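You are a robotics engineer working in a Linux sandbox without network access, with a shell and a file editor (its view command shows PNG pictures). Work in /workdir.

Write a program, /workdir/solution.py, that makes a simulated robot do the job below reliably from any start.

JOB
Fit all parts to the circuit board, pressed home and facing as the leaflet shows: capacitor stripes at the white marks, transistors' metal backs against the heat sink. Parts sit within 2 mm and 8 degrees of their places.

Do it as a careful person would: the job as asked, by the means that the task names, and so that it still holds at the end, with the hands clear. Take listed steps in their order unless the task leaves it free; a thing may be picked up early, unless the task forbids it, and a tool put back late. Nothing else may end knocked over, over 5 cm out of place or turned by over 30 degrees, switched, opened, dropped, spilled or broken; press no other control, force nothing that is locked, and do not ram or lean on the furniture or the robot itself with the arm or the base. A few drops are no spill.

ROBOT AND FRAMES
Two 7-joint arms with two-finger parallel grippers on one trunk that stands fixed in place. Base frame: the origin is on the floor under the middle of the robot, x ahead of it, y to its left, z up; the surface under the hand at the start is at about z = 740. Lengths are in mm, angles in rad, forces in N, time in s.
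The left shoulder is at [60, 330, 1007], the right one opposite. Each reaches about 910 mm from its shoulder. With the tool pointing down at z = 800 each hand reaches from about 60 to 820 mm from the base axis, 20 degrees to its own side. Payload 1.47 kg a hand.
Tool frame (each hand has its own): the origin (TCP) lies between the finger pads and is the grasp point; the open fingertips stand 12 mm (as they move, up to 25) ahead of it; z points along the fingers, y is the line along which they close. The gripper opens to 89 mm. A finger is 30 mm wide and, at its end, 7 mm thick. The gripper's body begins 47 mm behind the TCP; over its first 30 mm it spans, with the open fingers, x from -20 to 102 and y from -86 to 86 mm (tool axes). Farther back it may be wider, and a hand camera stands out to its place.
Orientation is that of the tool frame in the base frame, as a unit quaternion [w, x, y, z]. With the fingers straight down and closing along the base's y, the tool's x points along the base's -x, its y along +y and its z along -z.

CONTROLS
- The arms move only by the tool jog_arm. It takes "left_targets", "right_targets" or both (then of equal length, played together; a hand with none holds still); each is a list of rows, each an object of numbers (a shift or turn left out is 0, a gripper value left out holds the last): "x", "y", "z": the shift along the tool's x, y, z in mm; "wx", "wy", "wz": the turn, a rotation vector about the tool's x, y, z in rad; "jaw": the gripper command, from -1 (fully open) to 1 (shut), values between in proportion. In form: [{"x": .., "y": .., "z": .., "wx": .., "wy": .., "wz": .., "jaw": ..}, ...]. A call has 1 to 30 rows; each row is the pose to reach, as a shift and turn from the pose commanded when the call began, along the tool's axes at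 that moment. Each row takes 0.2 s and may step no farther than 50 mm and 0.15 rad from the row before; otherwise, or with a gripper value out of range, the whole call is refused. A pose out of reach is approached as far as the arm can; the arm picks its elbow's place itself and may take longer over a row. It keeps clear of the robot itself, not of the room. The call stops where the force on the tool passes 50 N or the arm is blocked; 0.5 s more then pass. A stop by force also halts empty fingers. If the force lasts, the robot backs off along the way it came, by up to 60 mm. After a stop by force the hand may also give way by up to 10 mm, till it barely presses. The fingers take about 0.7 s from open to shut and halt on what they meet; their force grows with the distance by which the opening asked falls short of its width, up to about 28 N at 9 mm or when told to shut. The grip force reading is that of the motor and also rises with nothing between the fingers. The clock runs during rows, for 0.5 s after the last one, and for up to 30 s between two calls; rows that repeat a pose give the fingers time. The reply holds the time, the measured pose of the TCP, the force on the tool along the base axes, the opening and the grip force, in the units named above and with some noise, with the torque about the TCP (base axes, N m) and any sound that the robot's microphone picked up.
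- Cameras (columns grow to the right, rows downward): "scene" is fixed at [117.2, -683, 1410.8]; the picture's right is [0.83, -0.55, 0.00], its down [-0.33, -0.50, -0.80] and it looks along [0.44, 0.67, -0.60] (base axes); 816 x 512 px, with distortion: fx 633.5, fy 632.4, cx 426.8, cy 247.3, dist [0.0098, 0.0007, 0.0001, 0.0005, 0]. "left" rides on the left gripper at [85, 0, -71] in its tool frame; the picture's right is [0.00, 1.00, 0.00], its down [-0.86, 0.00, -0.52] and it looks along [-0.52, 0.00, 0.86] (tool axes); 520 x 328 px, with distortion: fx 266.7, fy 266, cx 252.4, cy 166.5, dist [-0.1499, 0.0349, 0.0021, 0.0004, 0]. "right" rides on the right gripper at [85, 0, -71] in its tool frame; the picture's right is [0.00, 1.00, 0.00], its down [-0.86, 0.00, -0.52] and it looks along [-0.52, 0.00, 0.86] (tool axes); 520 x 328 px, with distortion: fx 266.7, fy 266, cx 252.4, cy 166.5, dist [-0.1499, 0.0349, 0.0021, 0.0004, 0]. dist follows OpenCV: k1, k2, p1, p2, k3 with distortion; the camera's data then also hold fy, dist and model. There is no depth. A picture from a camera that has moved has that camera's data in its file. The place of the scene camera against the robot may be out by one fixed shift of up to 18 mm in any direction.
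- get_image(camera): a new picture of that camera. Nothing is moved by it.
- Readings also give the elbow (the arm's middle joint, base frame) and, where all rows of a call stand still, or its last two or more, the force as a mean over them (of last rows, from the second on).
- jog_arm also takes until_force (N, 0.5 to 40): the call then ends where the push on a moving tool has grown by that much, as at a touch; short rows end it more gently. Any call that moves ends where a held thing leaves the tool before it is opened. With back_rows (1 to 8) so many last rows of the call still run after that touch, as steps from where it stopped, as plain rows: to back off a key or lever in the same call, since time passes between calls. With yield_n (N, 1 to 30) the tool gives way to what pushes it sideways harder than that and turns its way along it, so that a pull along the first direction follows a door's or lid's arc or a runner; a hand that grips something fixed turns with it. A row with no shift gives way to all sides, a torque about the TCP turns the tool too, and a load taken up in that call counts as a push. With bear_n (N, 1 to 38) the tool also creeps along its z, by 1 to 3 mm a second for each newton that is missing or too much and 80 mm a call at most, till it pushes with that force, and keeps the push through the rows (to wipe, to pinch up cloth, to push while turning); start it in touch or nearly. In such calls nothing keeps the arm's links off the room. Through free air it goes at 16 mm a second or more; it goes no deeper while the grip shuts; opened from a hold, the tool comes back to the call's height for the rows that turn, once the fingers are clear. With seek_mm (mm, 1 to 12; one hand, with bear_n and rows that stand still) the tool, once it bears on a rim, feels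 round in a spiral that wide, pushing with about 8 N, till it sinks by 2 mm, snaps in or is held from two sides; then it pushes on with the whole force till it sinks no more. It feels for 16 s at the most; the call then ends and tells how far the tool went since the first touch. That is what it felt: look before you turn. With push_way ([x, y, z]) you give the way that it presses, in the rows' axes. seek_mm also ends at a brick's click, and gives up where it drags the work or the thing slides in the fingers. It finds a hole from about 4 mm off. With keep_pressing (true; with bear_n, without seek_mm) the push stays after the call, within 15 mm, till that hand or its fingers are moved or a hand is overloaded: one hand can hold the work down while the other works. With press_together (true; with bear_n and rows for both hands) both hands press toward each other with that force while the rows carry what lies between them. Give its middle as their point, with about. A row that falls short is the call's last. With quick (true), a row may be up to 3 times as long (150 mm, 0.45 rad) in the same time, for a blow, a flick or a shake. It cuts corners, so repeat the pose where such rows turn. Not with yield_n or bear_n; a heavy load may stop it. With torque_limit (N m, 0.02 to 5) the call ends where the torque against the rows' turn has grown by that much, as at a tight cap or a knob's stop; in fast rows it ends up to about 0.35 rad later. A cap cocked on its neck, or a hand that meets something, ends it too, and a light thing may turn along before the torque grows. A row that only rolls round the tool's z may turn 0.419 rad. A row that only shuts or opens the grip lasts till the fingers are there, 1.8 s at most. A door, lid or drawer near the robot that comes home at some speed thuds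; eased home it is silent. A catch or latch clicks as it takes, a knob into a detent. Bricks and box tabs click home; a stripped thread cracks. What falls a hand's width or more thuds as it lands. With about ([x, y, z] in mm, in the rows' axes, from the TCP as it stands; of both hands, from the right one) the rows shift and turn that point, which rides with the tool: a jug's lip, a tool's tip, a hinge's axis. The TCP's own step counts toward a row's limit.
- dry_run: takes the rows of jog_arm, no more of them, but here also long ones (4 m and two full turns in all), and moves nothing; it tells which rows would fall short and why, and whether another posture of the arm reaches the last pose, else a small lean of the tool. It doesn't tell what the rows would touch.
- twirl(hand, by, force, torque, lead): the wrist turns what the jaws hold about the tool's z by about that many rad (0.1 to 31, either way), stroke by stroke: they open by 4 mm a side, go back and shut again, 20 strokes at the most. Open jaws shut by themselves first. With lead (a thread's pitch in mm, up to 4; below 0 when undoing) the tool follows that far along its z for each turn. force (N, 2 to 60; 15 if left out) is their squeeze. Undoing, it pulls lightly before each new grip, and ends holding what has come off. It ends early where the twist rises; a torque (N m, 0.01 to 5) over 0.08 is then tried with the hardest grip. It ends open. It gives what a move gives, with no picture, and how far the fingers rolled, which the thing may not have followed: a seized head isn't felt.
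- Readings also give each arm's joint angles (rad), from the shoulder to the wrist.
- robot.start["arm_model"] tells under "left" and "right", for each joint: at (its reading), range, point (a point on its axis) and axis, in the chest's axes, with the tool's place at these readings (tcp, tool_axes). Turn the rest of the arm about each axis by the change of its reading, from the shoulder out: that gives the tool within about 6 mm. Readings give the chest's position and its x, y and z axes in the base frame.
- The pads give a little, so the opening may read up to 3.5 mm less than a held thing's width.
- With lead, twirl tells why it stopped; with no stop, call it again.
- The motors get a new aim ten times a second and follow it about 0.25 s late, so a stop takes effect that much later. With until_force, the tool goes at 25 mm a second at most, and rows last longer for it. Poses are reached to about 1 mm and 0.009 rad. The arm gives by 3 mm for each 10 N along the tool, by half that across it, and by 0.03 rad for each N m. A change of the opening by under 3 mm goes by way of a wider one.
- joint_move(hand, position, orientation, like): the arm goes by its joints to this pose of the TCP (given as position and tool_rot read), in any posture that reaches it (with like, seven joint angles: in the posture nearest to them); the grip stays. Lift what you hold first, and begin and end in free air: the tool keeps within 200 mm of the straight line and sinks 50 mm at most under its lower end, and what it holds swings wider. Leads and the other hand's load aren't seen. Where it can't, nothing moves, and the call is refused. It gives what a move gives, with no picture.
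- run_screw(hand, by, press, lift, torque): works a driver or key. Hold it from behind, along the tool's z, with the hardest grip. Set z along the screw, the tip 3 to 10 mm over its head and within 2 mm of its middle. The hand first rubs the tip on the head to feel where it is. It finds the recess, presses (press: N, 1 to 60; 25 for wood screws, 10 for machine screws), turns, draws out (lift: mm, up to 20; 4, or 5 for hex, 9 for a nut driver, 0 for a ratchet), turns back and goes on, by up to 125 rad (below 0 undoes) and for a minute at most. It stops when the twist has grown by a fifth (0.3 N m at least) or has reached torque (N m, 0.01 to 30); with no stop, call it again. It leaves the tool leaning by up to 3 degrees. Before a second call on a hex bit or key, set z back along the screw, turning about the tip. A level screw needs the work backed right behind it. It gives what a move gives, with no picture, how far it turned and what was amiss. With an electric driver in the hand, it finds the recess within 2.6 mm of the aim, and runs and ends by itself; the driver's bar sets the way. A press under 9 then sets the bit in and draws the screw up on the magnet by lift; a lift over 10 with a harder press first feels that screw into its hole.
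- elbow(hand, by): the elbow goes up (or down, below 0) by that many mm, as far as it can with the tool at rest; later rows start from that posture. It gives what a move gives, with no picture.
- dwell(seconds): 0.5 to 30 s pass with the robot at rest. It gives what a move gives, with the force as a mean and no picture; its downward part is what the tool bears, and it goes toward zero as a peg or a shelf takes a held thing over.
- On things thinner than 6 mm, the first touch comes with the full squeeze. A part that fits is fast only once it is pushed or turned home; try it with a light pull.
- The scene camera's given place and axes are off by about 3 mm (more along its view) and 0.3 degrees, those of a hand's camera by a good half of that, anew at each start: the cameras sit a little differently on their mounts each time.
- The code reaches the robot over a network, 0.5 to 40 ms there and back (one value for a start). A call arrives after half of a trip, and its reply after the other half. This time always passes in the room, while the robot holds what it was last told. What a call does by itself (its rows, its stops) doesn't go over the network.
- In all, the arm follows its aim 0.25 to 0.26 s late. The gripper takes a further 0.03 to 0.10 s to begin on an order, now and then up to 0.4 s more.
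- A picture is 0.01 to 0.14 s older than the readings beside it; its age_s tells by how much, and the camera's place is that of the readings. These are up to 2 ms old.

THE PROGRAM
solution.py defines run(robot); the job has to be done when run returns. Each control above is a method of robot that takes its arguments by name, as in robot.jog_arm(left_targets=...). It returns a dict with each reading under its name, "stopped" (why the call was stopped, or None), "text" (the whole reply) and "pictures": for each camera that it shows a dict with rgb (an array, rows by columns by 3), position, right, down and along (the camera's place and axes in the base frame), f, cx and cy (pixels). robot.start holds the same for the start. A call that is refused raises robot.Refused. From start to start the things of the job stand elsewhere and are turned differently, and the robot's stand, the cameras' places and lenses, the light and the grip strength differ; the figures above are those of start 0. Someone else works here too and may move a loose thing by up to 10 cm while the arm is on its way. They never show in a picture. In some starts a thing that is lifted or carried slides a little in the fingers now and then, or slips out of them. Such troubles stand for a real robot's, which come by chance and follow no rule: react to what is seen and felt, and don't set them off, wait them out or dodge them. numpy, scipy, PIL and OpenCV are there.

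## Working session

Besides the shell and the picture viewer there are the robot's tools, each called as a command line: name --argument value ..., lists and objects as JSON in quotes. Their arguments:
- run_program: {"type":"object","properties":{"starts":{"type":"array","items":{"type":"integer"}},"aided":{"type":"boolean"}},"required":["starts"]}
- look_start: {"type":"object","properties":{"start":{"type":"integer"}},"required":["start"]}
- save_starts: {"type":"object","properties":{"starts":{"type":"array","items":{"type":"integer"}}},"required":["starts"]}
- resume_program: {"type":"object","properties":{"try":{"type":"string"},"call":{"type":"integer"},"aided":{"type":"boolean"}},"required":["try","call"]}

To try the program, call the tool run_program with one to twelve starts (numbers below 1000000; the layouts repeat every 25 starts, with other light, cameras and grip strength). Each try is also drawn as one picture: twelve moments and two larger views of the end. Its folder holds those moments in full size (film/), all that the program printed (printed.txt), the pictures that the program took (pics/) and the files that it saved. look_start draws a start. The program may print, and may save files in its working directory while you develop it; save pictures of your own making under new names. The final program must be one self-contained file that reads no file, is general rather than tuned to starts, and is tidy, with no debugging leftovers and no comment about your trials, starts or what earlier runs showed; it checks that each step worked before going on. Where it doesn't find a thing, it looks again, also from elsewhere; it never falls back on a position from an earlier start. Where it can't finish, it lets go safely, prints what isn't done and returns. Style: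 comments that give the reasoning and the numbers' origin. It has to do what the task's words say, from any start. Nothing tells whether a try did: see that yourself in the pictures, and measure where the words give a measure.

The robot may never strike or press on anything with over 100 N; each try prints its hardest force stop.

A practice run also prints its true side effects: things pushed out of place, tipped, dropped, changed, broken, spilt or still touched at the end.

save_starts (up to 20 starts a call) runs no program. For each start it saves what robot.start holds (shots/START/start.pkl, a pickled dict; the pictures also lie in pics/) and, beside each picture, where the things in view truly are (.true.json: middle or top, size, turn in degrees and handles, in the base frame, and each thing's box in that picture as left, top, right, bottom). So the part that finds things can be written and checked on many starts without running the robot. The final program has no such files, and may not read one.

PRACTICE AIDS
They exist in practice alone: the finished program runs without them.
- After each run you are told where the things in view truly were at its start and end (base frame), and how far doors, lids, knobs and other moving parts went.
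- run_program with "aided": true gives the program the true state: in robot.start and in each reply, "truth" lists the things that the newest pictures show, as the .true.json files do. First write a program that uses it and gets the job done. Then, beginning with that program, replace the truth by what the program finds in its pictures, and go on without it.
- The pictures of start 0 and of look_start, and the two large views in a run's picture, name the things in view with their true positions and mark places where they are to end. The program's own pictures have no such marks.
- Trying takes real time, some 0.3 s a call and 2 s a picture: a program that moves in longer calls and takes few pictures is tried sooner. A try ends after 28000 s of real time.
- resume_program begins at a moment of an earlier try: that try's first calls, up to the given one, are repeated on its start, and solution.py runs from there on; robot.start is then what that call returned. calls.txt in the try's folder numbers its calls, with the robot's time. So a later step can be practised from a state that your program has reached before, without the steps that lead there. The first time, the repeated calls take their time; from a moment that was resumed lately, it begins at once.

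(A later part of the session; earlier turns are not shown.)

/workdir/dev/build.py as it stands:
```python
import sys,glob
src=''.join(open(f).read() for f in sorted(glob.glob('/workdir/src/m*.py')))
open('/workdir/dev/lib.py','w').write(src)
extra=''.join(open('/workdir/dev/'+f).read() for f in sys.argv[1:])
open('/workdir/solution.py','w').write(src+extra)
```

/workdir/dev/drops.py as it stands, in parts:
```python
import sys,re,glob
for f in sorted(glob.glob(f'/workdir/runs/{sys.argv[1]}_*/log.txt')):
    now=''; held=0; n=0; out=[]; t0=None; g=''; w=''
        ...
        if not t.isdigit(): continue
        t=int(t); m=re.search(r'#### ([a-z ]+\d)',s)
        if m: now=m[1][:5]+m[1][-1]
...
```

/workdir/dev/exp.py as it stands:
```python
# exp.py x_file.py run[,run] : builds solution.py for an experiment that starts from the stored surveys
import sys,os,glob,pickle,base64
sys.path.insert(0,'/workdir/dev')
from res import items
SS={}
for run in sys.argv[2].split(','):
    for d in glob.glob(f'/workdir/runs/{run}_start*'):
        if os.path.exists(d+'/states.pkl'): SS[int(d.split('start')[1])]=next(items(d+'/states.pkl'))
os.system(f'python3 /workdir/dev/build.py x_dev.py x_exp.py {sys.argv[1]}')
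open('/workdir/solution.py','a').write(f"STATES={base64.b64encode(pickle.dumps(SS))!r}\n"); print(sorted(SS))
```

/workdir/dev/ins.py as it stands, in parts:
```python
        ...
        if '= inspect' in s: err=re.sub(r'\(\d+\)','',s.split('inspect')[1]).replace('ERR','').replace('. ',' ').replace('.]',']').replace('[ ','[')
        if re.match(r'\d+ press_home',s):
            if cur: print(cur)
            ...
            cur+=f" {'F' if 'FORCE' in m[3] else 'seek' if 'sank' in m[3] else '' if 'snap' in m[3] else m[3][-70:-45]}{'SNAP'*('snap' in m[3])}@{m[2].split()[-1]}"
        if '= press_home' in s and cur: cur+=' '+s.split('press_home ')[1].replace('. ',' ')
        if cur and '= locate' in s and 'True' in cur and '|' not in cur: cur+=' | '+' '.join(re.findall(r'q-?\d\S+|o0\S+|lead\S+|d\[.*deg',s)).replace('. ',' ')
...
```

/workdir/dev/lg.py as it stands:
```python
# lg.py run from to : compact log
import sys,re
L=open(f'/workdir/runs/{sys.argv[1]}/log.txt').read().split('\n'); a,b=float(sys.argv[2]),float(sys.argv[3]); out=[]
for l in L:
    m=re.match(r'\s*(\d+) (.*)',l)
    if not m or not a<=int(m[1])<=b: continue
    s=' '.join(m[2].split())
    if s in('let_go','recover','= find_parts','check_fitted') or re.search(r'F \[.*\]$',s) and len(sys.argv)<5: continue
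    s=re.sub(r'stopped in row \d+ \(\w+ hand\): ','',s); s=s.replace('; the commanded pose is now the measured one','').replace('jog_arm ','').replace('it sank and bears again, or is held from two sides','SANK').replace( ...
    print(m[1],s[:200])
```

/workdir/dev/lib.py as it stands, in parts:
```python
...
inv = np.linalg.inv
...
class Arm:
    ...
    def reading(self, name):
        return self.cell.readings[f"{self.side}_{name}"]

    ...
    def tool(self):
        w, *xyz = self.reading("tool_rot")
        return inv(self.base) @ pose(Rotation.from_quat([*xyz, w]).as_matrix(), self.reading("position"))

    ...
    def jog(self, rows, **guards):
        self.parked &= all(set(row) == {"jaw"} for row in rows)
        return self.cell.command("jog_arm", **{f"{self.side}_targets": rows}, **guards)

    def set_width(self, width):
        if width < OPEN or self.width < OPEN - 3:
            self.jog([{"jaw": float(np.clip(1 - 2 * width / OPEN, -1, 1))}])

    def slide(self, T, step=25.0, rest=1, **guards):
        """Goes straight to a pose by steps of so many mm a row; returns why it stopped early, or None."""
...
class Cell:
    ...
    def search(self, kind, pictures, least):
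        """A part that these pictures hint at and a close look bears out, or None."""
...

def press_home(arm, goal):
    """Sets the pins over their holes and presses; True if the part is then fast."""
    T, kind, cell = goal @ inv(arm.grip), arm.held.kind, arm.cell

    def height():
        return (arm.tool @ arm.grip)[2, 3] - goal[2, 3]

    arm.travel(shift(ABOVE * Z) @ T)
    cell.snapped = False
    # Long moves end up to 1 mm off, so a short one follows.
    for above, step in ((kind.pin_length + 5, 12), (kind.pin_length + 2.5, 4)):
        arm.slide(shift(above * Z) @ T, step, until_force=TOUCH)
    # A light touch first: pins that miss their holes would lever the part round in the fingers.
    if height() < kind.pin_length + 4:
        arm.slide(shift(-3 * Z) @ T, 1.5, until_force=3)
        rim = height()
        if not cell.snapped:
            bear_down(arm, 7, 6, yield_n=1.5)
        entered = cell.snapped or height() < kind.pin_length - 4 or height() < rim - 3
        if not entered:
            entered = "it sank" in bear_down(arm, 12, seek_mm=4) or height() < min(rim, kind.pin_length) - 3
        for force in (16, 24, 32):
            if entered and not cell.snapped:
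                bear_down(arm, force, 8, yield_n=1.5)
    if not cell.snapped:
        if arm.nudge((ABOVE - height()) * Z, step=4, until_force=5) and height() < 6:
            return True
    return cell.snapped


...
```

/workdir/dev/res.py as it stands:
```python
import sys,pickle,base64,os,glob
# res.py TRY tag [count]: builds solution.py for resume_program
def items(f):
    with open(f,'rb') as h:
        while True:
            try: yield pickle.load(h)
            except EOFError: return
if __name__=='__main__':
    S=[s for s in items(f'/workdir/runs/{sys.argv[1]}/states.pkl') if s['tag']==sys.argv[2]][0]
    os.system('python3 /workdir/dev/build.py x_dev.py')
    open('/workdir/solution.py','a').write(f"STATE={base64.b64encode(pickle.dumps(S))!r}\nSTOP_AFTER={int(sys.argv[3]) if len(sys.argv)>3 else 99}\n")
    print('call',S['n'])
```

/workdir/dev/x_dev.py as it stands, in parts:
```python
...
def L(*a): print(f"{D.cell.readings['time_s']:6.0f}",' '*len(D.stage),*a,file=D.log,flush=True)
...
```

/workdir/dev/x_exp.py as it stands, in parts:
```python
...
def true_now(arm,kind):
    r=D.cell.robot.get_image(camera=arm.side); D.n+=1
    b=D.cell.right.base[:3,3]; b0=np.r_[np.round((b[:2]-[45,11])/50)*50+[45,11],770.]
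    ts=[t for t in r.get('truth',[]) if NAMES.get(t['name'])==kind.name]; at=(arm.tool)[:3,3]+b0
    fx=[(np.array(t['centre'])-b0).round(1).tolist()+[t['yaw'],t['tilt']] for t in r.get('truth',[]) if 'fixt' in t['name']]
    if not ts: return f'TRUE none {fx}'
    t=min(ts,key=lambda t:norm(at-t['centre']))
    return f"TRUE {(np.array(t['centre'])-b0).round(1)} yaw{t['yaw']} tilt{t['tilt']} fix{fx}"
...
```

run_program --starts '[2,3,5,6,7,10,11]' --aided true

```text
start 2: the program ran to its end; ended at 381 s after 211 calls; force stops 0; side effects: none; picture: runs/018_start2/film.png
truly, at the start (base frame, mm): power transistor middle [590.0, 386.0, 771.0], turned -90.0 degrees; power transistor middle [590.0, 338.0, 771.0], turned -90.0 degrees; power transistor middle [590.0, 290.0, 771.0], turned 90.0 degrees; power transistor middle [590.0, 242.0, 771.0], turned -90.0 degrees; heat sink middle [749.0, 348.0, 751.0], turned 92.0 degrees; capacitor middle [775.0, -46.0, 752.0], turned -88.0 degrees; capacitor middle [743.0, -209.0, 757.0], turned -35.0 degrees; capacitor middle [745.0, -238.0, 759.0], turned -6.0 degrees; choke coil middle [467.0, -111.0, 764.0], turned -98.0 degrees; relay middle [452.0, 1.0, 768.0], turned 81.0 degrees; screw terminal middle [704.0, 452.0, 747.0], turned -132.0 degrees; screw terminal middle [463.0, 146.0, 758.0], turned 31.0 degrees; logic card middle [524.0, 246.0, 772.0], turned -90.0 degrees; orange blade fuse middle [707.0, -137.0, 755.0], turned 101.0 degrees; yellow blade fuse middle [619.0, -322.0, 744.0], turned -31.0 degrees; circuit board fixture middle [595.0, 61.0, 766.0], turned -90.0 degrees
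truly, at the end (base frame, mm): power transistor middle [590.0, 386.0, 771.0], turned -90.0 degrees; power transistor middle [590.0, 338.0, 771.0], turned -90.0 degrees; power transistor middle [590.0, 290.0, 771.0], turned 90.0 degrees; power transistor middle [590.0, 242.0, 771.0], turned -90.0 degrees; heat sink middle [749.0, 348.0, 751.0], turned 92.0 degrees; capacitor middle [775.0, -46.0, 752.0], turned -88.0 degrees; capacitor middle [743.0, -209.0, 757.0], turned -35.0 degrees; capacitor middle [745.0, -238.0, 759.0], turned -6.0 degrees; choke coil middle [467.0, -111.0, 764.0], turned -97.0 degrees; relay middle [591.0, -21.0, 789.0], turned -90.0 degrees; screw terminal middle [704.0, 452.0, 747.0], turned -132.0 degrees; screw terminal middle [463.0, 146.0, 758.0], turned 31.0 degrees; logic card middle [544.0, 64.0, 788.0], turned -90.0 degrees; orange blade fuse middle [544.0, 18.0, 787.0], turned 90.0 degrees; yellow blade fuse middle [544.0, -21.0, 787.0], turned 90.0 degrees
sim 381 real 623 cpu 33 MB 172 calls 211 insp 5 | [relay: None] | [yellow fuse: None] | [orange fuse: None] | [logic card: None]

start 3: the program ran to its end; ended at 734 s after 418 calls; force stops 0; side effects: none; picture: runs/018_start3/film.png
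truly, at the start (base frame, mm): power transistor middle [590.0, 286.0, 771.0], turned -90.0 degrees; power transistor middle [590.0, 238.0, 771.0], turned -90.0 degrees; power transistor middle [590.0, 190.0, 771.0], turned 90.0 degrees; power transistor middle [590.0, 142.0, 771.0], turned -90.0 degrees; heat sink middle [729.0, 232.0, 761.0], turned -99.0 degrees; capacitor middle [776.0, -221.0, 753.0], turned 79.0 degrees; capacitor middle [742.0, -322.0, 757.0], turned 109.0 degrees; capacitor middle [673.0, -435.0, 753.0], turned -65.0 degrees; choke coil middle [430.0, -68.0, 759.0], turned 135.0 degrees; relay middle [453.0, -339.0, 768.0], turned 48.0 degrees; screw terminal middle [547.0, 335.0, 747.0], turned -169.0 degrees; screw terminal middle [655.0, 101.0, 758.0], turned -7.0 degrees; logic card middle [524.0, 146.0, 772.0], turned -90.0 degrees; orange blade fuse middle [530.0, -424.0, 744.0], turned 57.0 degrees; yellow blade fuse middle [745.0, -415.0, 744.0], turned 36.0 degrees; controller job board middle [560.0, -39.0, 751.0], turned -90.0 degrees
truly, at the end (base frame, mm): power transistor middle [590.0, 286.0, 771.0], turned -90.0 degrees; power transistor middle [590.0, 238.0, 771.0], turned -90.0 degrees; power transistor middle [590.0, 190.0, 771.0], turned 90.0 degrees; power transistor middle [590.0, 142.0, 771.0], turned -90.0 degrees; heat sink middle [729.0, 232.0, 761.0], turned -99.0 degrees; capacitor middle [776.0, -221.0, 753.0], turned 79.0 degrees; capacitor middle [742.0, -322.0, 757.0], turned 109.0 degrees; capacitor middle [602.0, -473.0, 753.0], turned 94.0 degrees; choke coil middle [430.0, -68.0, 759.0], turned 135.0 degrees; relay middle [593.0, -121.0, 788.0], turned -91.0 degrees; screw terminal middle [547.0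, 335.0, 747.0], turned -169.0 degrees; screw terminal middle [655.0, 101.0, 758.0], turned -7.0 degrees; logic card middle [545.0, -37.0, 788.0], turned -90.0 degrees; orange blade fuse middle [545.0, -83.0, 787.0], turned -90.0 degrees; yellow blade fuse middle [545.0, -122.0, 787.0], turned 90.0 degrees
sim 734 real 1405 cpu 64 MB 232 calls 415 insp 13 | relay1@38 inspect: it slipped out of the fingers | relay1@123 inspect: it slipped out of the fingers | relay1@210 inspect: it slipped out of the fingers | [relay: None] | [yellow fuse: None] | orange fuse1@527 hand_over: it slipped out of the fingers | [orange fuse: None] | [logic card: None]

start 5: the program ran to its end; ended at 499 s after 277 calls; force stops 0; side effects: none; picture: runs/018_start5/film.png
truly, at the start (base frame, mm): power transistor middle [540.0, 286.0, 771.0], turned -90.0 degrees; power transistor middle [540.0, 238.0, 771.0], turned -90.0 degrees; power transistor middle [540.0, 190.0, 771.0], turned 90.0 degrees; power transistor middle [540.0, 142.0, 771.0], turned -90.0 degrees; heat sink middle [610.0, 211.0, 778.0], turned -90.0 degrees; capacitor middle [605.0, -229.0, 776.0], turned -90.0 degrees; capacitor middle [708.0, -284.0, 759.0], turned 95.0 degrees; capacitor middle [583.0, -423.0, 752.0], turned -174.0 degrees; choke coil middle [389.0, -61.0, 759.0], turned -145.0 degrees; relay middle [413.0, -186.0, 768.0], turned 170.0 degrees; screw terminal middle [352.0, 44.0, 758.0], turned 90.0 degrees; screw terminal middle [508.0, 342.0, 747.0], turned -98.0 degrees; logic card middle [474.0, 146.0, 772.0], turned -90.0 degrees; orange blade fuse middle [401.0, -386.0, 755.0], turned 30.0 degrees; yellow blade fuse middle [542.0, -437.0, 744.0], turned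 -94.0 degrees; circuit board fixture middle [545.0, -39.0, 766.0], turned -90.0 degrees
truly, at the end (base frame, mm): capacitor middle [605.0, -228.0, 776.0], turned -90.0 degrees; capacitor middle [708.0, -284.0, 759.0], turned 95.0 degrees; capacitor middle [583.0, -423.0, 752.0], turned -174.0 degrees; choke coil middle [390.0, -62.0, 759.0], turned -145.0 degrees; relay middle [543.0, -121.0, 789.0], turned -90.0 degrees; screw terminal middle [352.0, 44.0, 758.0], turned 90.0 degrees; screw terminal middle [508.0, 342.0, 747.0], turned -98.0 degrees; logic card middle [495.0, -36.0, 788.0], turned -90.0 degrees; orange blade fuse middle [495.0, -82.0, 788.0], turned 90.0 degrees; yellow blade fuse middle [495.0, -121.0, 787.0], turned 90.0 degrees
sim 499 real 835 cpu 41 MB 212 calls 277 insp 8 | [relay: None] | yellow fuse1@129 inspect: it slipped out of the fingers | [yellow fuse: None] | [orange fuse: None] | [logic card: None]

start 6: the program ran to its end; ended at 424 s after 227 calls; force stops 0; side effects: none; picture: runs/018_start6/film.png
truly, at the start (base frame, mm): power transistor middle [440.0, 286.0, 771.0], turned -90.0 degrees; power transistor middle [440.0, 238.0, 771.0], turned -90.0 degrees; power transistor middle [440.0, 190.0, 771.0], turned 90.0 degrees; power transistor middle [440.0, 142.0, 771.0], turned -90.0 degrees; heat sink middle [510.0, 211.0, 778.0], turned -90.0 degrees; capacitor middle [597.0, -211.0, 759.0], turned -122.0 degrees; capacitor middle [625.0, -323.0, 753.0], turned 135.0 degrees; capacitor middle [574.0, -462.0, 753.0], turned 100.0 degrees; choke coil middle [665.0, -179.0, 753.0], turned -36.0 degrees; relay middle [282.0, -148.0, 768.0], turned -88.0 degrees; screw terminal middle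 [287.0, 351.0, 747.0], turned 160.0 degrees; screw terminal middle [597.0, 231.0, 750.0], turned 69.0 degrees; logic card middle [374.0, 146.0, 772.0], turned -90.0 degrees; orange blade fuse middle [485.0, -437.0, 744.0], turned 92.0 degrees; yellow blade fuse middle [572.0, -273.0, 755.0], turned 19.0 degrees; circuit board fixture middle [445.0, -39.0, 766.0], turned -90.0 degrees
truly, at the end (base frame, mm): power transistor middle [440.0, 286.0, 771.0], turned -90.0 degrees; power transistor middle [440.0, 238.0, 771.0], turned -90.0 degrees; power transistor middle [440.0, 190.0, 771.0], turned 90.0 degrees; power transistor middle [440.0, 142.0, 771.0], turned -90.0 degrees; heat sink middle [510.0, 211.0, 778.0], turned -90.0 degrees; capacitor middle [597.0, -211.0, 759.0], turned -122.0 degrees; capacitor middle [625.0, -323.0, 753.0], turned 135.0 degrees; capacitor middle [574.0, -462.0, 753.0], turned 100.0 degrees; choke coil middle [665.0, -179.0, 753.0], turned -36.0 degrees; relay middle [442.0, -120.0, 789.0], turned -90.0 degrees; screw terminal middle [287.0, 351.0, 747.0], turned 160.0 degrees; screw terminal middle [597.0, 231.0, 750.0], turned 69.0 degrees; logic card middle [395.0, -37.0, 788.0], turned -90.0 degrees; orange blade fuse middle [395.0, -83.0, 786.0], turned 90.0 degrees; yellow blade fuse middle [395.0, -122.0, 787.0], turned -90.0 degrees
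sim 424 real 689 cpu 35 MB 174 calls 227 insp 6 | [relay: None] | [yellow fuse: None] | [orange fuse: None] | [logic card: None]

start 7: the program ran to its end; ended at 452 s after 241 calls; force stops 0; side effects: none; picture: runs/018_start7/film.png
truly, at the start (base frame, mm): power transistor middle [540.0, 386.0, 771.0], turned -90.0 degrees; power transistor middle [540.0, 338.0, 771.0], turned -90.0 degrees; power transistor middle [540.0, 290.0, 771.0], turned 90.0 degrees; power transistor middle [540.0, 242.0, 771.0], turned -90.0 degrees; heat sink middle [694.0, 314.0, 758.0], turned -101.0 degrees; capacitor middle [629.0, -78.0, 763.0], turned -97.0 degrees; capacitor middle [735.0, -99.0, 753.0], turned -174.0 degrees; capacitor middle [692.0, -213.0, 758.0], turned -103.0 degrees; choke coil middle [399.0, -179.0, 759.0], turned 36.0 degrees; relay middle [568.0, -337.0, 754.0], turned -15.0 degrees; screw terminal middle [387.0, 300.0, 758.0], turned -17.0 degrees; screw terminal middle [397.0, 114.0, 758.0], turned 103.0 degrees; logic card middle [474.0, 246.0, 772.0], turned -90.0 degrees; orange blade fuse middle [418.0, 60.0, 755.0], turned -80.0 degrees; yellow blade fuse middle [675.0, 133.0, 755.0], turned -98.0 degrees; circuit board fixture middle [545.0, 61.0, 766.0], turned -90.0 degrees
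truly, at the end (base frame, mm): power transistor middle [540.0, 242.0, 771.0], turned -90.0 degrees; heat sink middle [694.0, 313.0, 758.0], turned -101.0 degrees; capacitor middle [629.0, -78.0, 763.0], turned -97.0 degrees; capacitor middle [735.0, -99.0, 753.0], turned -174.0 degrees; capacitor middle [692.0, -214.0, 758.0], turned -103.0 degrees; choke coil middle [399.0, -179.0, 759.0], turned 36.0 degrees; relay middle [542.0, -21.0, 788.0], turned -90.0 degrees; screw terminal middle [397.0, 114.0, 758.0], turned 103.0 degrees; logic card middle [494.0, 64.0, 788.0], turned -90.0 degrees; orange blade fuse middle [494.0, 18.0, 787.0], turned 90.0 degrees; yellow blade fuse middle [494.0, -21.0, 787.0], turned -90.0 degrees
sim 452 real 723 cpu 36 MB 177 calls 241 insp 7 | [relay: None] | [yellow fuse: None] | [orange fuse: None] | [logic card: None]

start 10: the program ran to its end; ended at 439 s after 231 calls; force stops 0; side effects: none; picture: runs/018_start10/film.png
truly, at the start (base frame, mm): power transistor middle [440.0, 286.0, 771.0], turned -90.0 degrees; power transistor middle [440.0, 238.0, 771.0], turned -90.0 degrees; power transistor middle [440.0, 190.0, 771.0], turned 90.0 degrees; power transistor middle [440.0, 142.0, 771.0], turned -90.0 degrees; heat sink middle [597.0, 185.0, 757.0], turned -94.0 degrees; capacitor middle [599.0, -223.0, 753.0], turned -93.0 degrees; capacitor middle [505.0, -289.0, 776.0], turned 0.0 degrees; capacitor middle [465.0, -433.0, 752.0], turned 103.0 degrees; choke coil middle [606.0, -427.0, 748.0], turned -117.0 degrees; relay middle [627.0, -274.0, 754.0], turned 139.0 degrees; screw terminal middle [463.0, 350.0, 747.0], turned -68.0 degrees; screw terminal middle [373.0, 358.0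, 747.0], turned 90.0 degrees; logic card middle [374.0, 146.0, 772.0], turned -90.0 degrees; orange blade fuse middle [312.0, -211.0, 755.0], turned -106.0 degrees; yellow blade fuse middle [318.0, -8.0, 755.0], turned -110.0 degrees; circuit board fixture middle [445.0, -39.0, 766.0], turned -90.0 degrees
truly, at the end (base frame, mm): power transistor middle [440.0, 286.0, 771.0], turned -90.0 degrees; power transistor middle [440.0, 238.0, 771.0], turned -90.0 degrees; power transistor middle [440.0, 190.0, 771.0], turned 90.0 degrees; power transistor middle [440.0, 142.0, 771.0], turned -90.0 degrees; heat sink middle [597.0, 185.0, 757.0], turned -93.0 degrees; capacitor middle [599.0, -223.0, 753.0], turned -93.0 degrees; capacitor middle [505.0, -289.0, 776.0], turned 0.0 degrees; capacitor middle [465.0, -433.0, 752.0], turned 103.0 degrees; choke coil middle [606.0, -427.0, 748.0], turned -117.0 degrees; relay middle [443.0, -121.0, 788.0], turned -90.0 degrees; screw terminal middle [463.0, 350.0, 747.0], turned -68.0 degrees; screw terminal middle [373.0, 358.0, 747.0], turned 90.0 degrees; logic card middle [395.0, -36.0, 788.0], turned -90.0 degrees; orange blade fuse middle [395.0, -83.0, 786.0], turned -90.0 degrees; yellow blade fuse middle [395.0, -122.0, 787.0], turned 90.0 degrees; circuit board fixture middle [445.0, -39.0, 766.0], turned -90.0 degrees
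sim 439 real 753 cpu 34 MB 177 calls 231 insp 6 | [relay: None] | [yellow fuse: None] | [orange fuse: None] | [logic card: None]

start 11: the program ran to its end; ended at 478 s after 319 calls; force stops 0; side effects: none; picture: runs/018_start11/film.png
truly, at the start (base frame, mm): power transistor middle [490.0, 336.0, 771.0], turned -90.0 degrees; power transistor middle [490.0, 288.0, 771.0], turned -90.0 degrees; power transistor middle [490.0, 240.0, 771.0], turned 90.0 degrees; power transistor middle [490.0, 192.0, 771.0], turned -90.0 degrees; heat sink middle [642.0, 222.0, 758.0], turned 80.0 degrees; capacitor middle [550.0, -203.0, 776.0], turned -78.0 degrees; capacitor middle [638.0, -290.0, 760.0], turned -21.0 degrees; capacitor middle [656.0, -336.0, 759.0], turned 65.0 degrees; choke coil middle [361.0, -274.0, 759.0], turned 144.0 degrees; relay middle [676.0, -287.0, 754.0], turned -136.0 degrees; screw terminal middle [336.0, 64.0, 758.0], turned -111.0 degrees; screw terminal middle [356.0, 342.0, 758.0], turned 83.0 degrees; logic card middle [424.0, 196.0, 772.0], turned -90.0 degrees; orange blade fuse middle [612.0, -167.0, 755.0], turned -100.0 degrees; yellow blade fuse middle [357.0, -115.0, 755.0], turned 145.0 degrees; circuit board fixture middle [495.0, 11.0, 766.0], turned -90.0 degrees
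truly, at the end (base frame, mm): power transistor middle [486.0, 323.0, 771.0], turned -93.0 degrees; power transistor middle [483.0, 275.0, 771.0], turned -94.0 degrees; power transistor middle [480.0, 228.0, 771.0], turned 87.0 degrees; power transistor middle [478.0, 180.0, 771.0], turned -93.0 degrees; heat sink middle [641.0, 205.0, 751.0], turned 84.0 degrees; capacitor middle [515.0, -218.0, 776.0], turned -81.0 degrees; capacitor middle [643.0, -297.0, 753.0], turned -22.0 degrees; capacitor middle [656.0, -336.0, 759.0], turned 65.0 degrees; choke coil middle [318.0, -271.0, 759.0], turned 140.0 degrees; relay middle [676.0, -287.0, 754.0], turned -113.0 degrees; screw terminal middle [317.0, 60.0, 758.0], turned -114.0 degrees; screw terminal middle [351.0, 336.0, 758.0], turned 80.0 degrees; logic card middle [412.0, 187.0, 772.0], turned -93.0 degrees; orange blade fuse middle [574.0, -191.0, 755.0], turned -101.0 degrees; yellow blade fuse middle [320.0, -122.0, 755.0], turned 141.0 degrees
sim 478 real 835 cpu 78 MB 217 calls 319 insp None | capacitor1@38 pick_up: it slipped out of the fingers | capacitor1@76 pick_up: it slipped out of the fingers | capacitor1@116 pick_up: it slipped out of the fingers | capacitor1@157 pick_up: it slipped out of the fingers | capacitor1@201 pick_up: it slipped out of the fingers | capacitor1@240 pick_up: it slipped out of the fingers | capacitor1@282 pick_up: it slipped out of the fingers | capacitor1@320 pick_up: it slipped out of the fingers | capacitor1@361 pick_up: it slipped out of the fingers | capacitor1@401 pick_up: it slipped out of the fingers | capacitor1@439 pick_up: it slipped out of the fingers | capacitor1@476 pick_up: it slipped out of the fingers | [capacitor: it slipped out of the fingers]
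```

```bash
cd /workdir; cat > dev/pr.py <<'E'
# pr.py TRY [kinds]: compact press logs
import sys,re,glob
for f in sorted(glob.glob(f'/workdir/runs/{sys.argv[1]}_*/log.txt')):
    print('==',f.split('/')[3]); now=''; cur=None
    for l in open(f):
        s=' '.join(l.split()); m=re.search(r'#### ([a-z ]+\d)',s)
        if m: now=m[1][:5]+m[1][-1]
        if len(sys.argv)>2 and not any(now.startswith(k) for k in sys.argv[2:]): continue
        if re.match(r'\d+ press_home',s): cur=f"{s.split()[0]} {now} {s.split()[2][0]}{s.split()[3][4:]}:"; t=int(s.split()[0]); continue
        if cur is None: continue
        m=re.search(r'jog_arm \w+ F \[(.*?)\](?: M \[(.*?)\] (\S+) (seek)?)? ?w \S+ \[(.*?)\](.*)',s)
        if m:
            z=m[5].split()[-1]; F=[round(float(x)) for x in m[1].split(',')]
            if m[3]: cur+=f" {m[4] or 'b'}{m[3]}({int(s.split()[0])-t}s {F[0]},{F[1]},{F[2]})@{z}"
            elif 'FORCE' in m[6] or 'snap' in m[6]: cur+=f" F@{z}"
            cur+='SNAP'*('snap' in m[6])+'sank'*('sank' in m[6])+(' "'+m[6][-90:]+'"' if m[3] and m[6].strip() and 'sank' not in m[6] and 'snap' not in m[6] else '')
            t=int(s.split()[0])
        m=re.search(r'TRUE \[(.*?)\] yaw(\S+) tilt(\S+)',s)
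        if m: cur+=f"[{m[1].split()[-1]}t{m[3]}]"
        if '= press_home' in s: print(cur,s.split('press_home ')[1].replace('. ',' ')); cur=None
E
python3 dev/pr.py 018; python3 dev/lg.py 018_start11 20 82 all | cut -c1-260
```

```text
== 018_start10
92 relay1 l1: F@19.5 b7(2s -1,1,7)@18.5[24.t0] seek12(17s 0,-1,10)@14.2[20.t2] b16(2s 0,1,16)@12.6SNAP[18.t1] True [-0.7 -1.4 2.1] 0.9deg
222 yello1 r1: F@18.1 b7(2s 0,0,6)@17.1[22.t2] seek12(7s 0,1,-1)@11.5SNAPsank[17.t4] True [-0.7 0.6 1 ] 1.2deg
303 orang1 l28: F@19.3 b7(2s -1,-1,6)@18.4[24.t1] seek12(14s 0,-2,0)@10.1sank[18.t3] b16(2s 2,0,13)@7.9SNAP[16.t2] True [-1.2 -1.4 -2.6] 2.1deg
398 logic1 l1: F@15.7 b7(2s -2,0,7)@14.8[22.t1] seek12(10s 0,0,-1)@10.2SNAPsank[18.t3] True [-0.3 0.1 1.7] 0.5deg
== 018_start11
== 018_start2
50 relay1 l2: F@19.8 b7(1s -2,0,5)@17.2[24.t1] seek12(9s 1,-1,0)@14.5sank[21.t3] b16(2s 0,0,14)@11.7SNAP[19.t3] True [-2 0.2 1.2] 3.6deg
127 yello1 r30: F@17.2 b7(2s -2,-1,7)@15.8[22.t1] seek12(16s 0,1,0)@10.7SNAPsank[17.t5] True [ 0.7 -0.4 0.2] 2.5deg
252 orang1 r17: F@16.6 b7(1s 2,0,6)@15.5[22.t3] seek12(11s 0,1,0)@9.3SNAPsank[17.t1] True [-1.7 -0.2 -1.2] 0.4deg
343 logic1 l1: F@15.9 b7(2s -1,0,6)@14.6[23.t1] seek12(8s 0,0,1)@9.8SNAPsank[18.t2] True [-1 0.6 1.3] 1.6deg
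== 018_start3
310 relay1 l1: F@18.4 b7(1s 0,2,7)@17.3[24.t0] seek12(9s 1,0,1)@15.6sank[22.t2] b16(2s 0,0,14)@15.2[22.t2] b24(2s -2,1,23)@11.3SNAP[18.t1] True [ 1.1 -0.2 0.8] 1.3deg
435 yello1 l30: F@19.4 b7(2s 1,0,7)@19.[25.t1] seek12(16s 6,-2,5)@10.6[19.t5] b16(3s 3,1,15)@8.2SNAP[16.t3] True [-0.7 1.4 -2.3] 2.2deg
611 orang1 l0: F@17.1 b7(2s 1,1,7)@16.3[23.t3] seek12(17s 0,-1,7)@10.2[18.t3] b16(2s 0,-1,14)@9.3SNAP[17.t2] True [ 0.8 -1.2 -1.2] 0.9deg
694 logic1 l0: F@15.2 b7(1s 0,0,5)@14.6[23.t1] seek12(5s 1,0,-1)@9.6SNAPsank[18.t2] True [0.6 0.2 1.1] 1.8deg
== 018_start5
52 relay1 l2: F@18.4 b7(1s 0,0,5)@18.2[27.t1] seek12(10s 0,0,0)@13.1sank[22.t3] b16(2s 0,-1,11)@10.3SNAP[19.t3] True [-0.9 1.1 -0.2] 2.4deg
260 yello1 r1: F@19.3 b7(2s -2,0,7)@17.5[22.t3] seek12(10s 0,0,0)@12.3SNAPsank[17.t1] True [-1.1 -0.6 1.8] 0.7deg
368 orang1 l14: F@19.3 b7(2s -1,2,6)@19.2[25.t1] seek12(16s 1,2,9)@10.5[19.t5] b16(3s 0,2,16)@10.2[18.t5] b24(2s 0,2,23)@9.SNAP[17.t5] True [ 2.9 -1 -1.5] 2.4deg
460 logic1 l1: F@14.8 b7(2s -3,2,6)@14.[24.t1] seek12(6s 0,0,0)@8.1SNAPsank[18.t2] True [-0.6 1 -0.4] 1.3deg
== 018_start6
58 relay1 l1: F@18.8 b7(1s -2,2,9)@17.6[24.t1] seek12(12s -1,-1,1)@13.1SNAPsank[19.t4] True [-1.6 -0.1 2.6] 3.2deg
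176 yello1 l14: F@19.5 b7(2s -2,2,7)@18.[22.t1] seek12(13s 0,-1,1)@11.7SNAPsank[17.t3] True [ 0.2 -0.3 1.2] 0.9deg
300 orang1 l1: F@18.4 b7(1s -2,1,5)@17.4[22.t1] seek12(14s 0,0,0)@11.1SNAPsank[16.t1] True [ 0.2 -0.7 0.6] 0.9deg
382 logic1 l0: F@17. b7(2s -1,1,6)@15.9[23.t1] seek12(8s 0,-1,0)@10.6SNAPsank[18.t1] True [-0.8 0.4 2.1] 1.2deg
== 018_start7
81 relay1 l1: F@17.2 b7(1s 0,0,6)@16.8[24.t1] seek12(17s -3,0,4)@13.4[21.t1] b16(2s -2,0,16)@10.6SNAP[18.t0] True [-0.9 -0 0.1] 0.3deg
214 yello1 r1: F@16.9 b7(2s -2,0,7)@15.7[23.t0] seek12(10s 1,1,0)@9.9SNAPsank[17.t3] True [ 0 0.9 -0.6] 1.5deg
337 orang1 r0: F@21.1 b7(2s -2,-2,7)@19.8[22.t1] seek12(13s 1,0,0)@14.4SNAPsank[17.t4] True [-1.5 -0.3 3.9] 0.8deg
416 logic1 l0: F@15.7 b7(1s 1,0,6)@15.2[23.t1] seek12(4s 0,1,0)@10.5SNAPsank[18.t2] True [-0.4 -0.1 2 ] 1.5deg
21 locate orange fuse q1.86 c2.64[2.5 2.7 2.5] o0.65 lead583 d[-0.5 -0.1 0.9] 0.9deg ERR[-0.6 -0.4 0.6] yaw0 tilt2(87)
21 locate capacitor q1.33 c2.14[2 2 2.3] o0.47 lead276 d[-0.1 -0.1 -0.5] 7.1deg ERR[-0.7 -0.1 0.2] yaw2 tilt1(0)
21 pick_up right w25.0 cost0.6 z[0 -0 -1] y[-1 -0 0] tip[0 -0 3.3] lean1
27 st True q1.25 c2.20[2.2] o0.44 lead0
33 close_on width 24.8 of 25.0 off [-0.5 -1.9 -2.1]
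33 held dz 0.0 F [-7.4, 0.6, 9.4] M [-0.12, 1.03, 0.03] w 24.8 TRUE [55 -214 6] yaw-78.0 tilt0 fix[[0.0, 0.0, -4.0, -90.0, 0]] None
34 #17 right F [-4.7, 0.3, 7.2] w 24.8 [54.5 -214.6 -5.6] FORCE
34 lift8 dz 1.3 F [-4.7, 0.3, 7.2] M [-0.03, 0.99, 0.06] w 24.8 TRUE [55 -214 6] yaw-78.0 tilt0 fix[[0.0, 0.0, -4.0, -90.0, 0]] the force on the tool changed by as much as was asked; the commanded pose n
36 #19 right F [3.1, 1.3, -8.6] M [0.27, -0.33, 0.05] 10 w 24.8 [52.9 -215.4 10.1]
36 pull10 dz 17.0 F [3.1, 1.3, -8.6] M [0.27, -0.33, 0.05] w 24.8 TRUE [53 -215 6] yaw-78.0 tilt0 fix[[-1.0, -1.0, -4.0, -90.0, 0]] None
38 #21 DROP [array([54., -215., 3])] [89.1, 0.1] the held thing left the tool;
38 SETBACK it slipped out of the fingers
48 search capacitor 4 pictures 0.9
48 found capacitor [52 -215 10] q1.5 ERR[-0.6 0.4 0.9] yaw3 tilt1(0)
48 look_at capacitor [52 -215 10] z[-0.01 -0.02 1 ]
58 locate orange fuse q1.72 c2.65[2.6 2.6 2.6] o0.60 lead472 d[-1.9 -1.3 -0.3] 179.9deg ERR[-0.5 0.2 0.3] yaw-0 tilt1(87)
58 locate capacitor q1.34 c2.17[1.9 2.2 2.3] o0.47 lead131 d[-0.3 -0.3 -0.8] 4.3deg ERR[-0.9 0 0.1] yaw-1 tilt0(0)
58 pick_up right w25.0 cost0.6 z[0 0 -1] y[0.3 -1 0 ] tip[0 0 3.3] lean0
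65 st True q1.10 c2.03[2] o0.38 lead0
71 close_on width 24.8 of 25.0 off [0.1 0.5 -0.4]
71 held dz 0.0 F [-3.0, 0.5, 5.2] M [0.28, 0.59, -0.17] w 24.8 TRUE [53 -215 6] yaw-78.0 tilt0 fix[[-1.0, -1.0, -4.0, -90.0, 0]] None
72 #44 right F [-1.3, -1.2, 0.9] w 24.8 [51.9 -215.1 -5.7] FORCE
72 lift8 dz 1.4 F [-1.3, -1.2, 0.9] M [-0.36, -0.06, -0.15] w 24.8 TRUE [53 -215 6] yaw-78.0 tilt0 fix[[-1.0, -1.0, -4.0, -90.0, 0]] the force on the tool changed by as much as was asked; the commanded p
74 #46 right F [3.9, -1.4, -6.8] M [0.38, -0.87, -0.14] 10 w 24.8 [50.9 -215.4 11.5]
74 pull10 dz 18.6 F [3.9, -1.4, -6.8] M [0.38, -0.87, -0.14] w 24.8 TRUE [52 -215 6] yaw-78.0 tilt0 fix[[-2.0, -1.0, -4.0, -90.0, 0]] None
76 #48 DROP [array([50., -212., 3])] [89.1, 0.0] the held thing left the tool
76 SETBACK it slipped out of the fingers
```

```bash
cd /workdir; grep -E 'held dz|pull10|wz0' runs/018_start11/log.txt | cut -c1-170; grep -n "" runs/018_start11/calls.txt | sed -n 14,24p | cut -c1-250; python3 - <<'E'
import sys,glob
sys.path.insert(0,'dev')
from res import items
for d in sorted(glob.glob('runs/018_start*')):
    last={}
    for p in items(d+'/pics.pkl'):
        for t in p['truth']:
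            if t['name'] in('relay','logic card','orange blade fuse','yellow blade fuse'): last[t['name']]=(t['centre'],t['yaw'],t['tilt'])
    print(d,last)
E
```

```text
    33    held dz 0.0 F [-7.4, 0.6, 9.4] M [-0.12, 1.03, 0.03] w 24.8 TRUE [  55. -214.    6.] yaw-78.0 tilt0 fix[[0.0, 0.0, -4.0, -90.0, 0]] None
    36    pull10 dz 17.0 F [3.1, 1.3, -8.6] M [0.27, -0.33, 0.05] w 24.8 TRUE [  53. -215.    6.] yaw-78.0 tilt0 fix[[-1.0, -1.0, -4.0, -90.0, 0]] None
    71    held dz 0.0 F [-3.0, 0.5, 5.2] M [0.28, 0.59, -0.17] w 24.8 TRUE [  53. -215.    6.] yaw-78.0 tilt0 fix[[-1.0, -1.0, -4.0, -90.0, 0]] None
    74    pull10 dz 18.6 F [3.9, -1.4, -6.8] M [0.38, -0.87, -0.14] w 24.8 TRUE [  52. -215.    6.] yaw-78.0 tilt0 fix[[-2.0, -1.0, -4.0, -90.0, 0]] None
   111    held dz 0.0 F [-8.2, 1.3, 14.8] M [0.22, 1.51, -0.2] w 24.5 TRUE [  49. -216.    6.] yaw-78.0 tilt0 fix[[-4.0, -2.0, -4.0, -91.0, 0]] None
   114    pull10 dz 21.2 F [-3.5, -1.1, -0.7] M [-0.22, 0.34, -0.11] w 24.4 TRUE [  47. -216.    6.] yaw-78.0 tilt1 fix[[-5.0, -2.0, -4.0, -91.0, 0]] None
   150    held dz 0.0 F [4.4, -0.6, -0.2] M [0.1, -0.52, 0.05] w 24.9 TRUE [  47. -216.    6.] yaw-79.0 tilt0 fix[[-5.0, -2.0, -4.0, -91.0, 0]] None
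   154    pull10 dz 16.1 F [-2.5, -2.0, 1.3] M [-0.36, 0.79, 0.07] w 24.9 TRUE [  45. -217.    6.] yaw-79.0 tilt0 fix[[-7.0, -2.0, -4.0, -91.0, 0]] None
   196    held dz 0.0 F [3.7, -1.8, 0.6] M [0.22, 0.34, -0.1] w 24.4 TRUE [  43. -217.    6.] yaw-79.0 tilt0 fix[[-8.0, -3.0, -4.0, -91.0, 0]] None
   199    pull10 dz 19.0 F [2.0, -1.3, -8.0] M [0.22, -0.81, -0.12] w 24.4 TRUE [  42. -217.    6.] yaw-79.0 tilt0 fix[[-8.0, -3.0, -4.0, -91.0, 0]] None
   233    held dz 0.0 F [1.3, 4.0, -0.7] M [0.14, -0.08, 0.08] w 24.8 TRUE [  41. -218.    6.] yaw-79.0 tilt0 fix[[-9.0, -3.0, -4.0, -91.0, 0]] None
   237    pull10 dz 14.3 F [-4.9, 1.2, 2.0] M [-0.1, 0.87, -0.04] w 24.8 TRUE [  41. -219.    6.] yaw-79.0 tilt0 fix[[-9.0, -4.0, -4.0, -91.0, 0]] None
   277    held dz 0.0 F [3.0, 1.9, 0.3] M [-0.43, 1.14, 0.0] w 24.3 TRUE [  38. -221.    6.] yaw-80.0 tilt0 fix[[-11.0, -6.0, -4.0, -91.0, 0]] None
   280    pull10 dz 15.2 F [-2.5, 2.1, -0.1] M [-0.08, 0.3, -0.03] w 24.3 TRUE [  36. -222.    6.] yaw-80.0 tilt0 fix[[-13.0, -7.0, -4.0, -92.0, 0]] None
   314    held dz 0.0 F [-0.1, -1.9, 3.9] M [-0.09, -0.42, -0.1] w 24.1 TRUE [  35. -222.    6.] yaw-80.0 tilt0 fix[[-13.0, -7.0, -4.0, -92.0, 0]] None
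   318    pull10 dz 19.8 F [-1.4, -1.2, -3.1] M [-0.12, 0.29, -0.05] w 24.1 TRUE [  31. -223.    6.] yaw-80.0 tilt0 fix[[-15.0, -8.0, -4.0, -92.0, 0]] None
   355    held dz 0.0 F [0.8, -1.7, 1.5] M [-0.3, -0.59, -0.05] w 24.4 TRUE [  31. -223.    6.] yaw-80.0 tilt0 fix[[-15.0, -8.0, -4.0, -92.0, 0]] None
   359    pull10 dz 17.2 F [-4.1, -3.8, 1.1] M [-0.45, 0.89, 0.15] w 24.4 TRUE [  30. -223.    6.] yaw-80.0 tilt0 fix[[-16.0, -8.0, -4.0, -92.0, 0]] None
   394    held dz 0.0 F [-5.1, -0.4, 8.6] M [0.07, 0.27, 0.03] w 24.9 TRUE [  28. -224.    6.] yaw-80.0 tilt0 fix[[-18.0, -8.0, -4.0, -92.0, 0]] None
   398    pull10 dz 13.3 F [-6.9, -1.3, 3.0] M [-0.31, 0.86, 0.02] w 24.9 TRUE [  27. -225.    6.] yaw-80.0 tilt0 fix[[-18.0, -9.0, -4.0, -93.0, 0]] None
   433    held dz 0.0 F [5.7, 0.5, 0.4] M [-0.04, 0.08, 0.0] w 24.8 TRUE [  25. -227.    6.] yaw-81.0 tilt0 fix[[-20.0, -11.0, -4.0, -93.0, 0]] None
   436    pull10 dz 17.9 F [0.2, 0.1, -4.2] M [-0.07, 0.27, -0.1] w 24.8 TRUE [  21. -228.    6.] yaw-81.0 tilt0 fix[[-22.0, -12.0, -4.0, -93.0, 0]] None
   471    held dz 0.0 F [-3.9, 1.5, 3.6] M [0.29, 0.76, 0.02] w 24.8 TRUE [  21. -228.    6.] yaw-81.0 tilt0 fix[[-22.0, -12.0, -4.0, -93.0, 0]] None
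   474    pull10 dz 19.0 F [2.8, 0.2, -6.8] M [0.23, -0.55, 0.02] w 24.8 TRUE [  20. -229.    6.] yaw-81.0 tilt0 fix[[-23.0, -12.0, -4.0, -93.0, 0]] None
14:14 31.5 s jog_arm
15:15 32.6 s jog_arm
16:16 32.6 s get_image
17:17 33.5 s jog_arm
18:18 33.6 s get_image
19:19 36.1 s jog_arm
20:20 36.1 s get_image
21:21 38.4 s jog_arm
22:22 40.0 s jog_arm
23:23 41.4 s joint_move
24:24 41.5 s get_image
runs/018_start10 {'relay': ([443.0, -121.0, 788.0], -90.0, 1), 'logic card': ([395.0, -36.0, 788.0], -90.0, 3), 'orange blade fuse': ([395.0, -83.0, 786.0], -90.0, 0), 'yellow blade fuse': ([395.0, -122.0, 787.0], 90.0, 0)}
runs/018_start11 {'relay': ([676.0, -287.0, 754.0], -113.0, 90), 'logic card': ([413.0, 188.0, 772.0], -93.0, 0), 'orange blade fuse': ([576.0, -190.0, 755.0], -101.0, 87), 'yellow blade fuse': ([322.0, -121.0, 755.0], 142.0, 87)}
runs/018_start2 {'relay': ([591.0, -21.0, 789.0], -90.0, 3), 'logic card': ([544.0, 64.0, 788.0], -90.0, 2), 'orange blade fuse': ([544.0, 18.0, 787.0], 90.0, 1), 'yellow blade fuse': ([544.0, -21.0, 787.0], 90.0, 0)}
runs/018_start3 {'relay': ([593.0, -121.0, 788.0], -91.0, 1), 'logic card': ([545.0, -37.0, 788.0], -90.0, 2), 'orange blade fuse': ([545.0, -83.0, 787.0], -90.0, 1), 'yellow blade fuse': ([545.0, -122.0, 787.0], 90.0, 1)}
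runs/018_start5 {'relay': ([543.0, -121.0, 789.0], -90.0, 3), 'logic card': ([495.0, -36.0, 788.0], -90.0, 2), 'orange blade fuse': ([495.0, -82.0, 788.0], 90.0, 6), 'yellow blade fuse': ([495.0, -121.0, 787.0], 90.0, 2)}
runs/018_start6 {'relay': ([442.0, -120.0, 789.0], -90.0, 3), 'logic card': ([395.0, -37.0, 788.0], -90.0, 1), 'orange blade fuse': ([395.0, -83.0, 786.0], 90.0, 0), 'yellow blade fuse': ([395.0, -122.0, 787.0], -90.0, 1)}
runs/018_start7 {'relay': ([542.0, -21.0, 788.0], -90.0, 0), 'logic card': ([494.0, 64.0, 788.0], -90.0, 2), 'orange blade fuse': ([494.0, 18.0, 787.0], 90.0, 1), 'yellow blade fuse': ([494.0, -21.0, 787.0], -90.0, 1)}
```

```bash
cd /workdir; cat > dev/x_e2.py <<'E'
def wanted(num,kind,home): return kind.name=='capacitor' and home is kind.homes[0]
LIMIT=400; REAL=900
def pull_free(arm):
    kind=arm.held.kind; T0=arm.tool; foot=(arm.tool@arm.grip)[:3,3]
    def rep(t): L(t,'d',(arm.tool-T0)[:3,3].round(1),'F',arm.reading('force'),'M',arm.reading('moment'),'w',arm.width,true_now(arm,kind))
    def go(T,n=3):
        arm.slide(T,3,rest=n)
    def regrip():
        held=arm.held; arm.held=None; arm.set_width(34); go(T0); go(T0); arm.set_width(0); arm.held=held
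        arm.jog([{}]*8,yield_n=1); rep('regripped')
    try:
        rep('held'); arm.jog([{}]*8,yield_n=1); rep('relaxed'); T1=arm.tool
        for k in range(1,7):
            arm.jog([{'z':-2.0}]*3); rep(f'up{2*k}')
        regrip(); 
        arm.jog([{'z':-3.0}]*3); rep('up3')
        for a in (0.15,0.15,0.15,0.15,-0.15*6,-0.3):
            n=int(np.ceil(abs(a)/0.08)); arm.jog([{'wz':a*(k+1)/n} for k in range(n)]+[{'wz':a}]*2); rep(f'wz{a}')
        regrip()
        for key in ('wx','wy'):
          for s in (1,-1):
            # about the foot's rim, so that the pins are levered up
            side=np.array([0,-s*12.5,0]) if key=='wx' else np.array([s*12.5,0,0])
            ab=(inv(arm.tool)@np.r_[foot,1])[:3]-side
            for k in range(5):
                arm.jog([{key:s*0.04},{key:s*0.08},{key:s*0.08}],about=ab.tolist()); rep(f'{key}{s*0.08*(k+1):.2f}')
            regrip()
    except Setback as e: L('ended',e)
    raise RuntimeError('end')
E
python3 dev/exp.py x_e2.py 017
```

```text
[0, 1, 2, 3, 4, 5, 6, 7, 9, 10, 11, 12]
```

run_program --starts '[11]' --aided true

```text
start 11: the program ran to its end; ended at 113 s after 109 calls; force stops 0; side effects: pcb capacitor0 is still touched; picture: runs/019_start11/film.png
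truly, at the start (base frame, mm): power transistor middle [490.0, 336.0, 771.0], turned -90.0 degrees; power transistor middle [490.0, 288.0, 771.0], turned -90.0 degrees; power transistor middle [490.0, 240.0, 771.0], turned 90.0 degrees; power transistor middle [490.0, 192.0, 771.0], turned -90.0 degrees; heat sink middle [642.0, 222.0, 758.0], turned 80.0 degrees; capacitor middle [550.0, -203.0, 776.0], turned -78.0 degrees; capacitor middle [638.0, -290.0, 760.0], turned -21.0 degrees; capacitor middle [656.0, -336.0, 759.0], turned 65.0 degrees; choke coil middle [361.0, -274.0, 759.0], turned 144.0 degrees; relay middle [676.0, -287.0, 754.0], turned -136.0 degrees; screw terminal middle [336.0, 64.0, 758.0], turned -111.0 degrees; screw terminal middle [356.0, 342.0, 758.0], turned 83.0 degrees; logic card middle [424.0, 196.0, 772.0], turned -90.0 degrees; orange blade fuse middle [612.0, -167.0, 755.0], turned -100.0 degrees; yellow blade fuse middle [357.0, -115.0, 755.0], turned 145.0 degrees; circuit board fixture middle [495.0, 11.0, 766.0], turned -90.0 degrees
truly, at the end (base frame, mm): power transistor middle [490.0, 334.0, 771.0], turned -90.0 degrees; power transistor middle [490.0, 286.0, 771.0], turned -90.0 degrees; power transistor middle [490.0, 238.0, 771.0], turned 90.0 degrees; power transistor middle [490.0, 190.0, 771.0], turned -90.0 degrees; heat sink middle [644.0, 221.0, 758.0], turned 82.0 degrees; capacitor middle [572.0, -227.0, 775.0], turned -125.0 degrees; capacitor middle [644.0, -300.0, 752.0], turned -16.0 degrees; capacitor middle [656.0, -336.0, 759.0], turned 65.0 degrees; choke coil middle [360.0, -273.0, 759.0], turned 144.0 degrees; relay middle [677.0, -287.0, 754.0], turned -118.0 degrees; screw terminal middle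 [335.0, 63.0, 758.0], turned -111.0 degrees; screw terminal middle [356.0, 341.0, 758.0], turned 82.0 degrees; logic card middle [424.0, 195.0, 772.0], turned -90.0 degrees; orange blade fuse middle [611.0, -170.0, 755.0], turned -100.0 degrees; yellow blade fuse middle [355.0, -116.0, 755.0], turned 145.0 degrees; circuit board fixture middle [494.0, 9.0, 766.0], turned -90.0 degrees
  ~~~~^^^^^^^
  File "solution.py", line 2178, in run
    todo = [(kind, home, reason) for kind, home, _ in todo if (reason := fill(cell, kind, home))]
                                                                         ~~~~^^^^^^^^^^^^^^^^^^
  File "solution.py", line 2331, in fill
    r=f(cell,kind,home); D.setbacks.append(f'[{kind.name}: {r}]'); return None
  File "solution.py", line 2210, in w
    try: r=f(*a,**k)
           ~^^^^^^^^
  File "solution.py", line 2155, in fill
    fit_part(plan, part)
    ~~~~~~~~^^^^^^^^^^^^
  File "solution.py", line 2092, in fit_part
    pick_up(arm, part, grasp)
    ~~~~~~~^^^^^^^^^^^^^^^^^^
  File "solution.py", line 2210, in w
    try: r=f(*a,**k)
           ~^^^^^^^^
  File "solution.py", line 1905, in pick_up
    pull_free(arm)
    ~~~~~~~~~^^^^^
  File "solution.py", line 2374, in pull_free
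    raise RuntimeError('end')
RuntimeError: end

sim 113 real 364 cpu 11 MB 215 calls 109 insp None |
```

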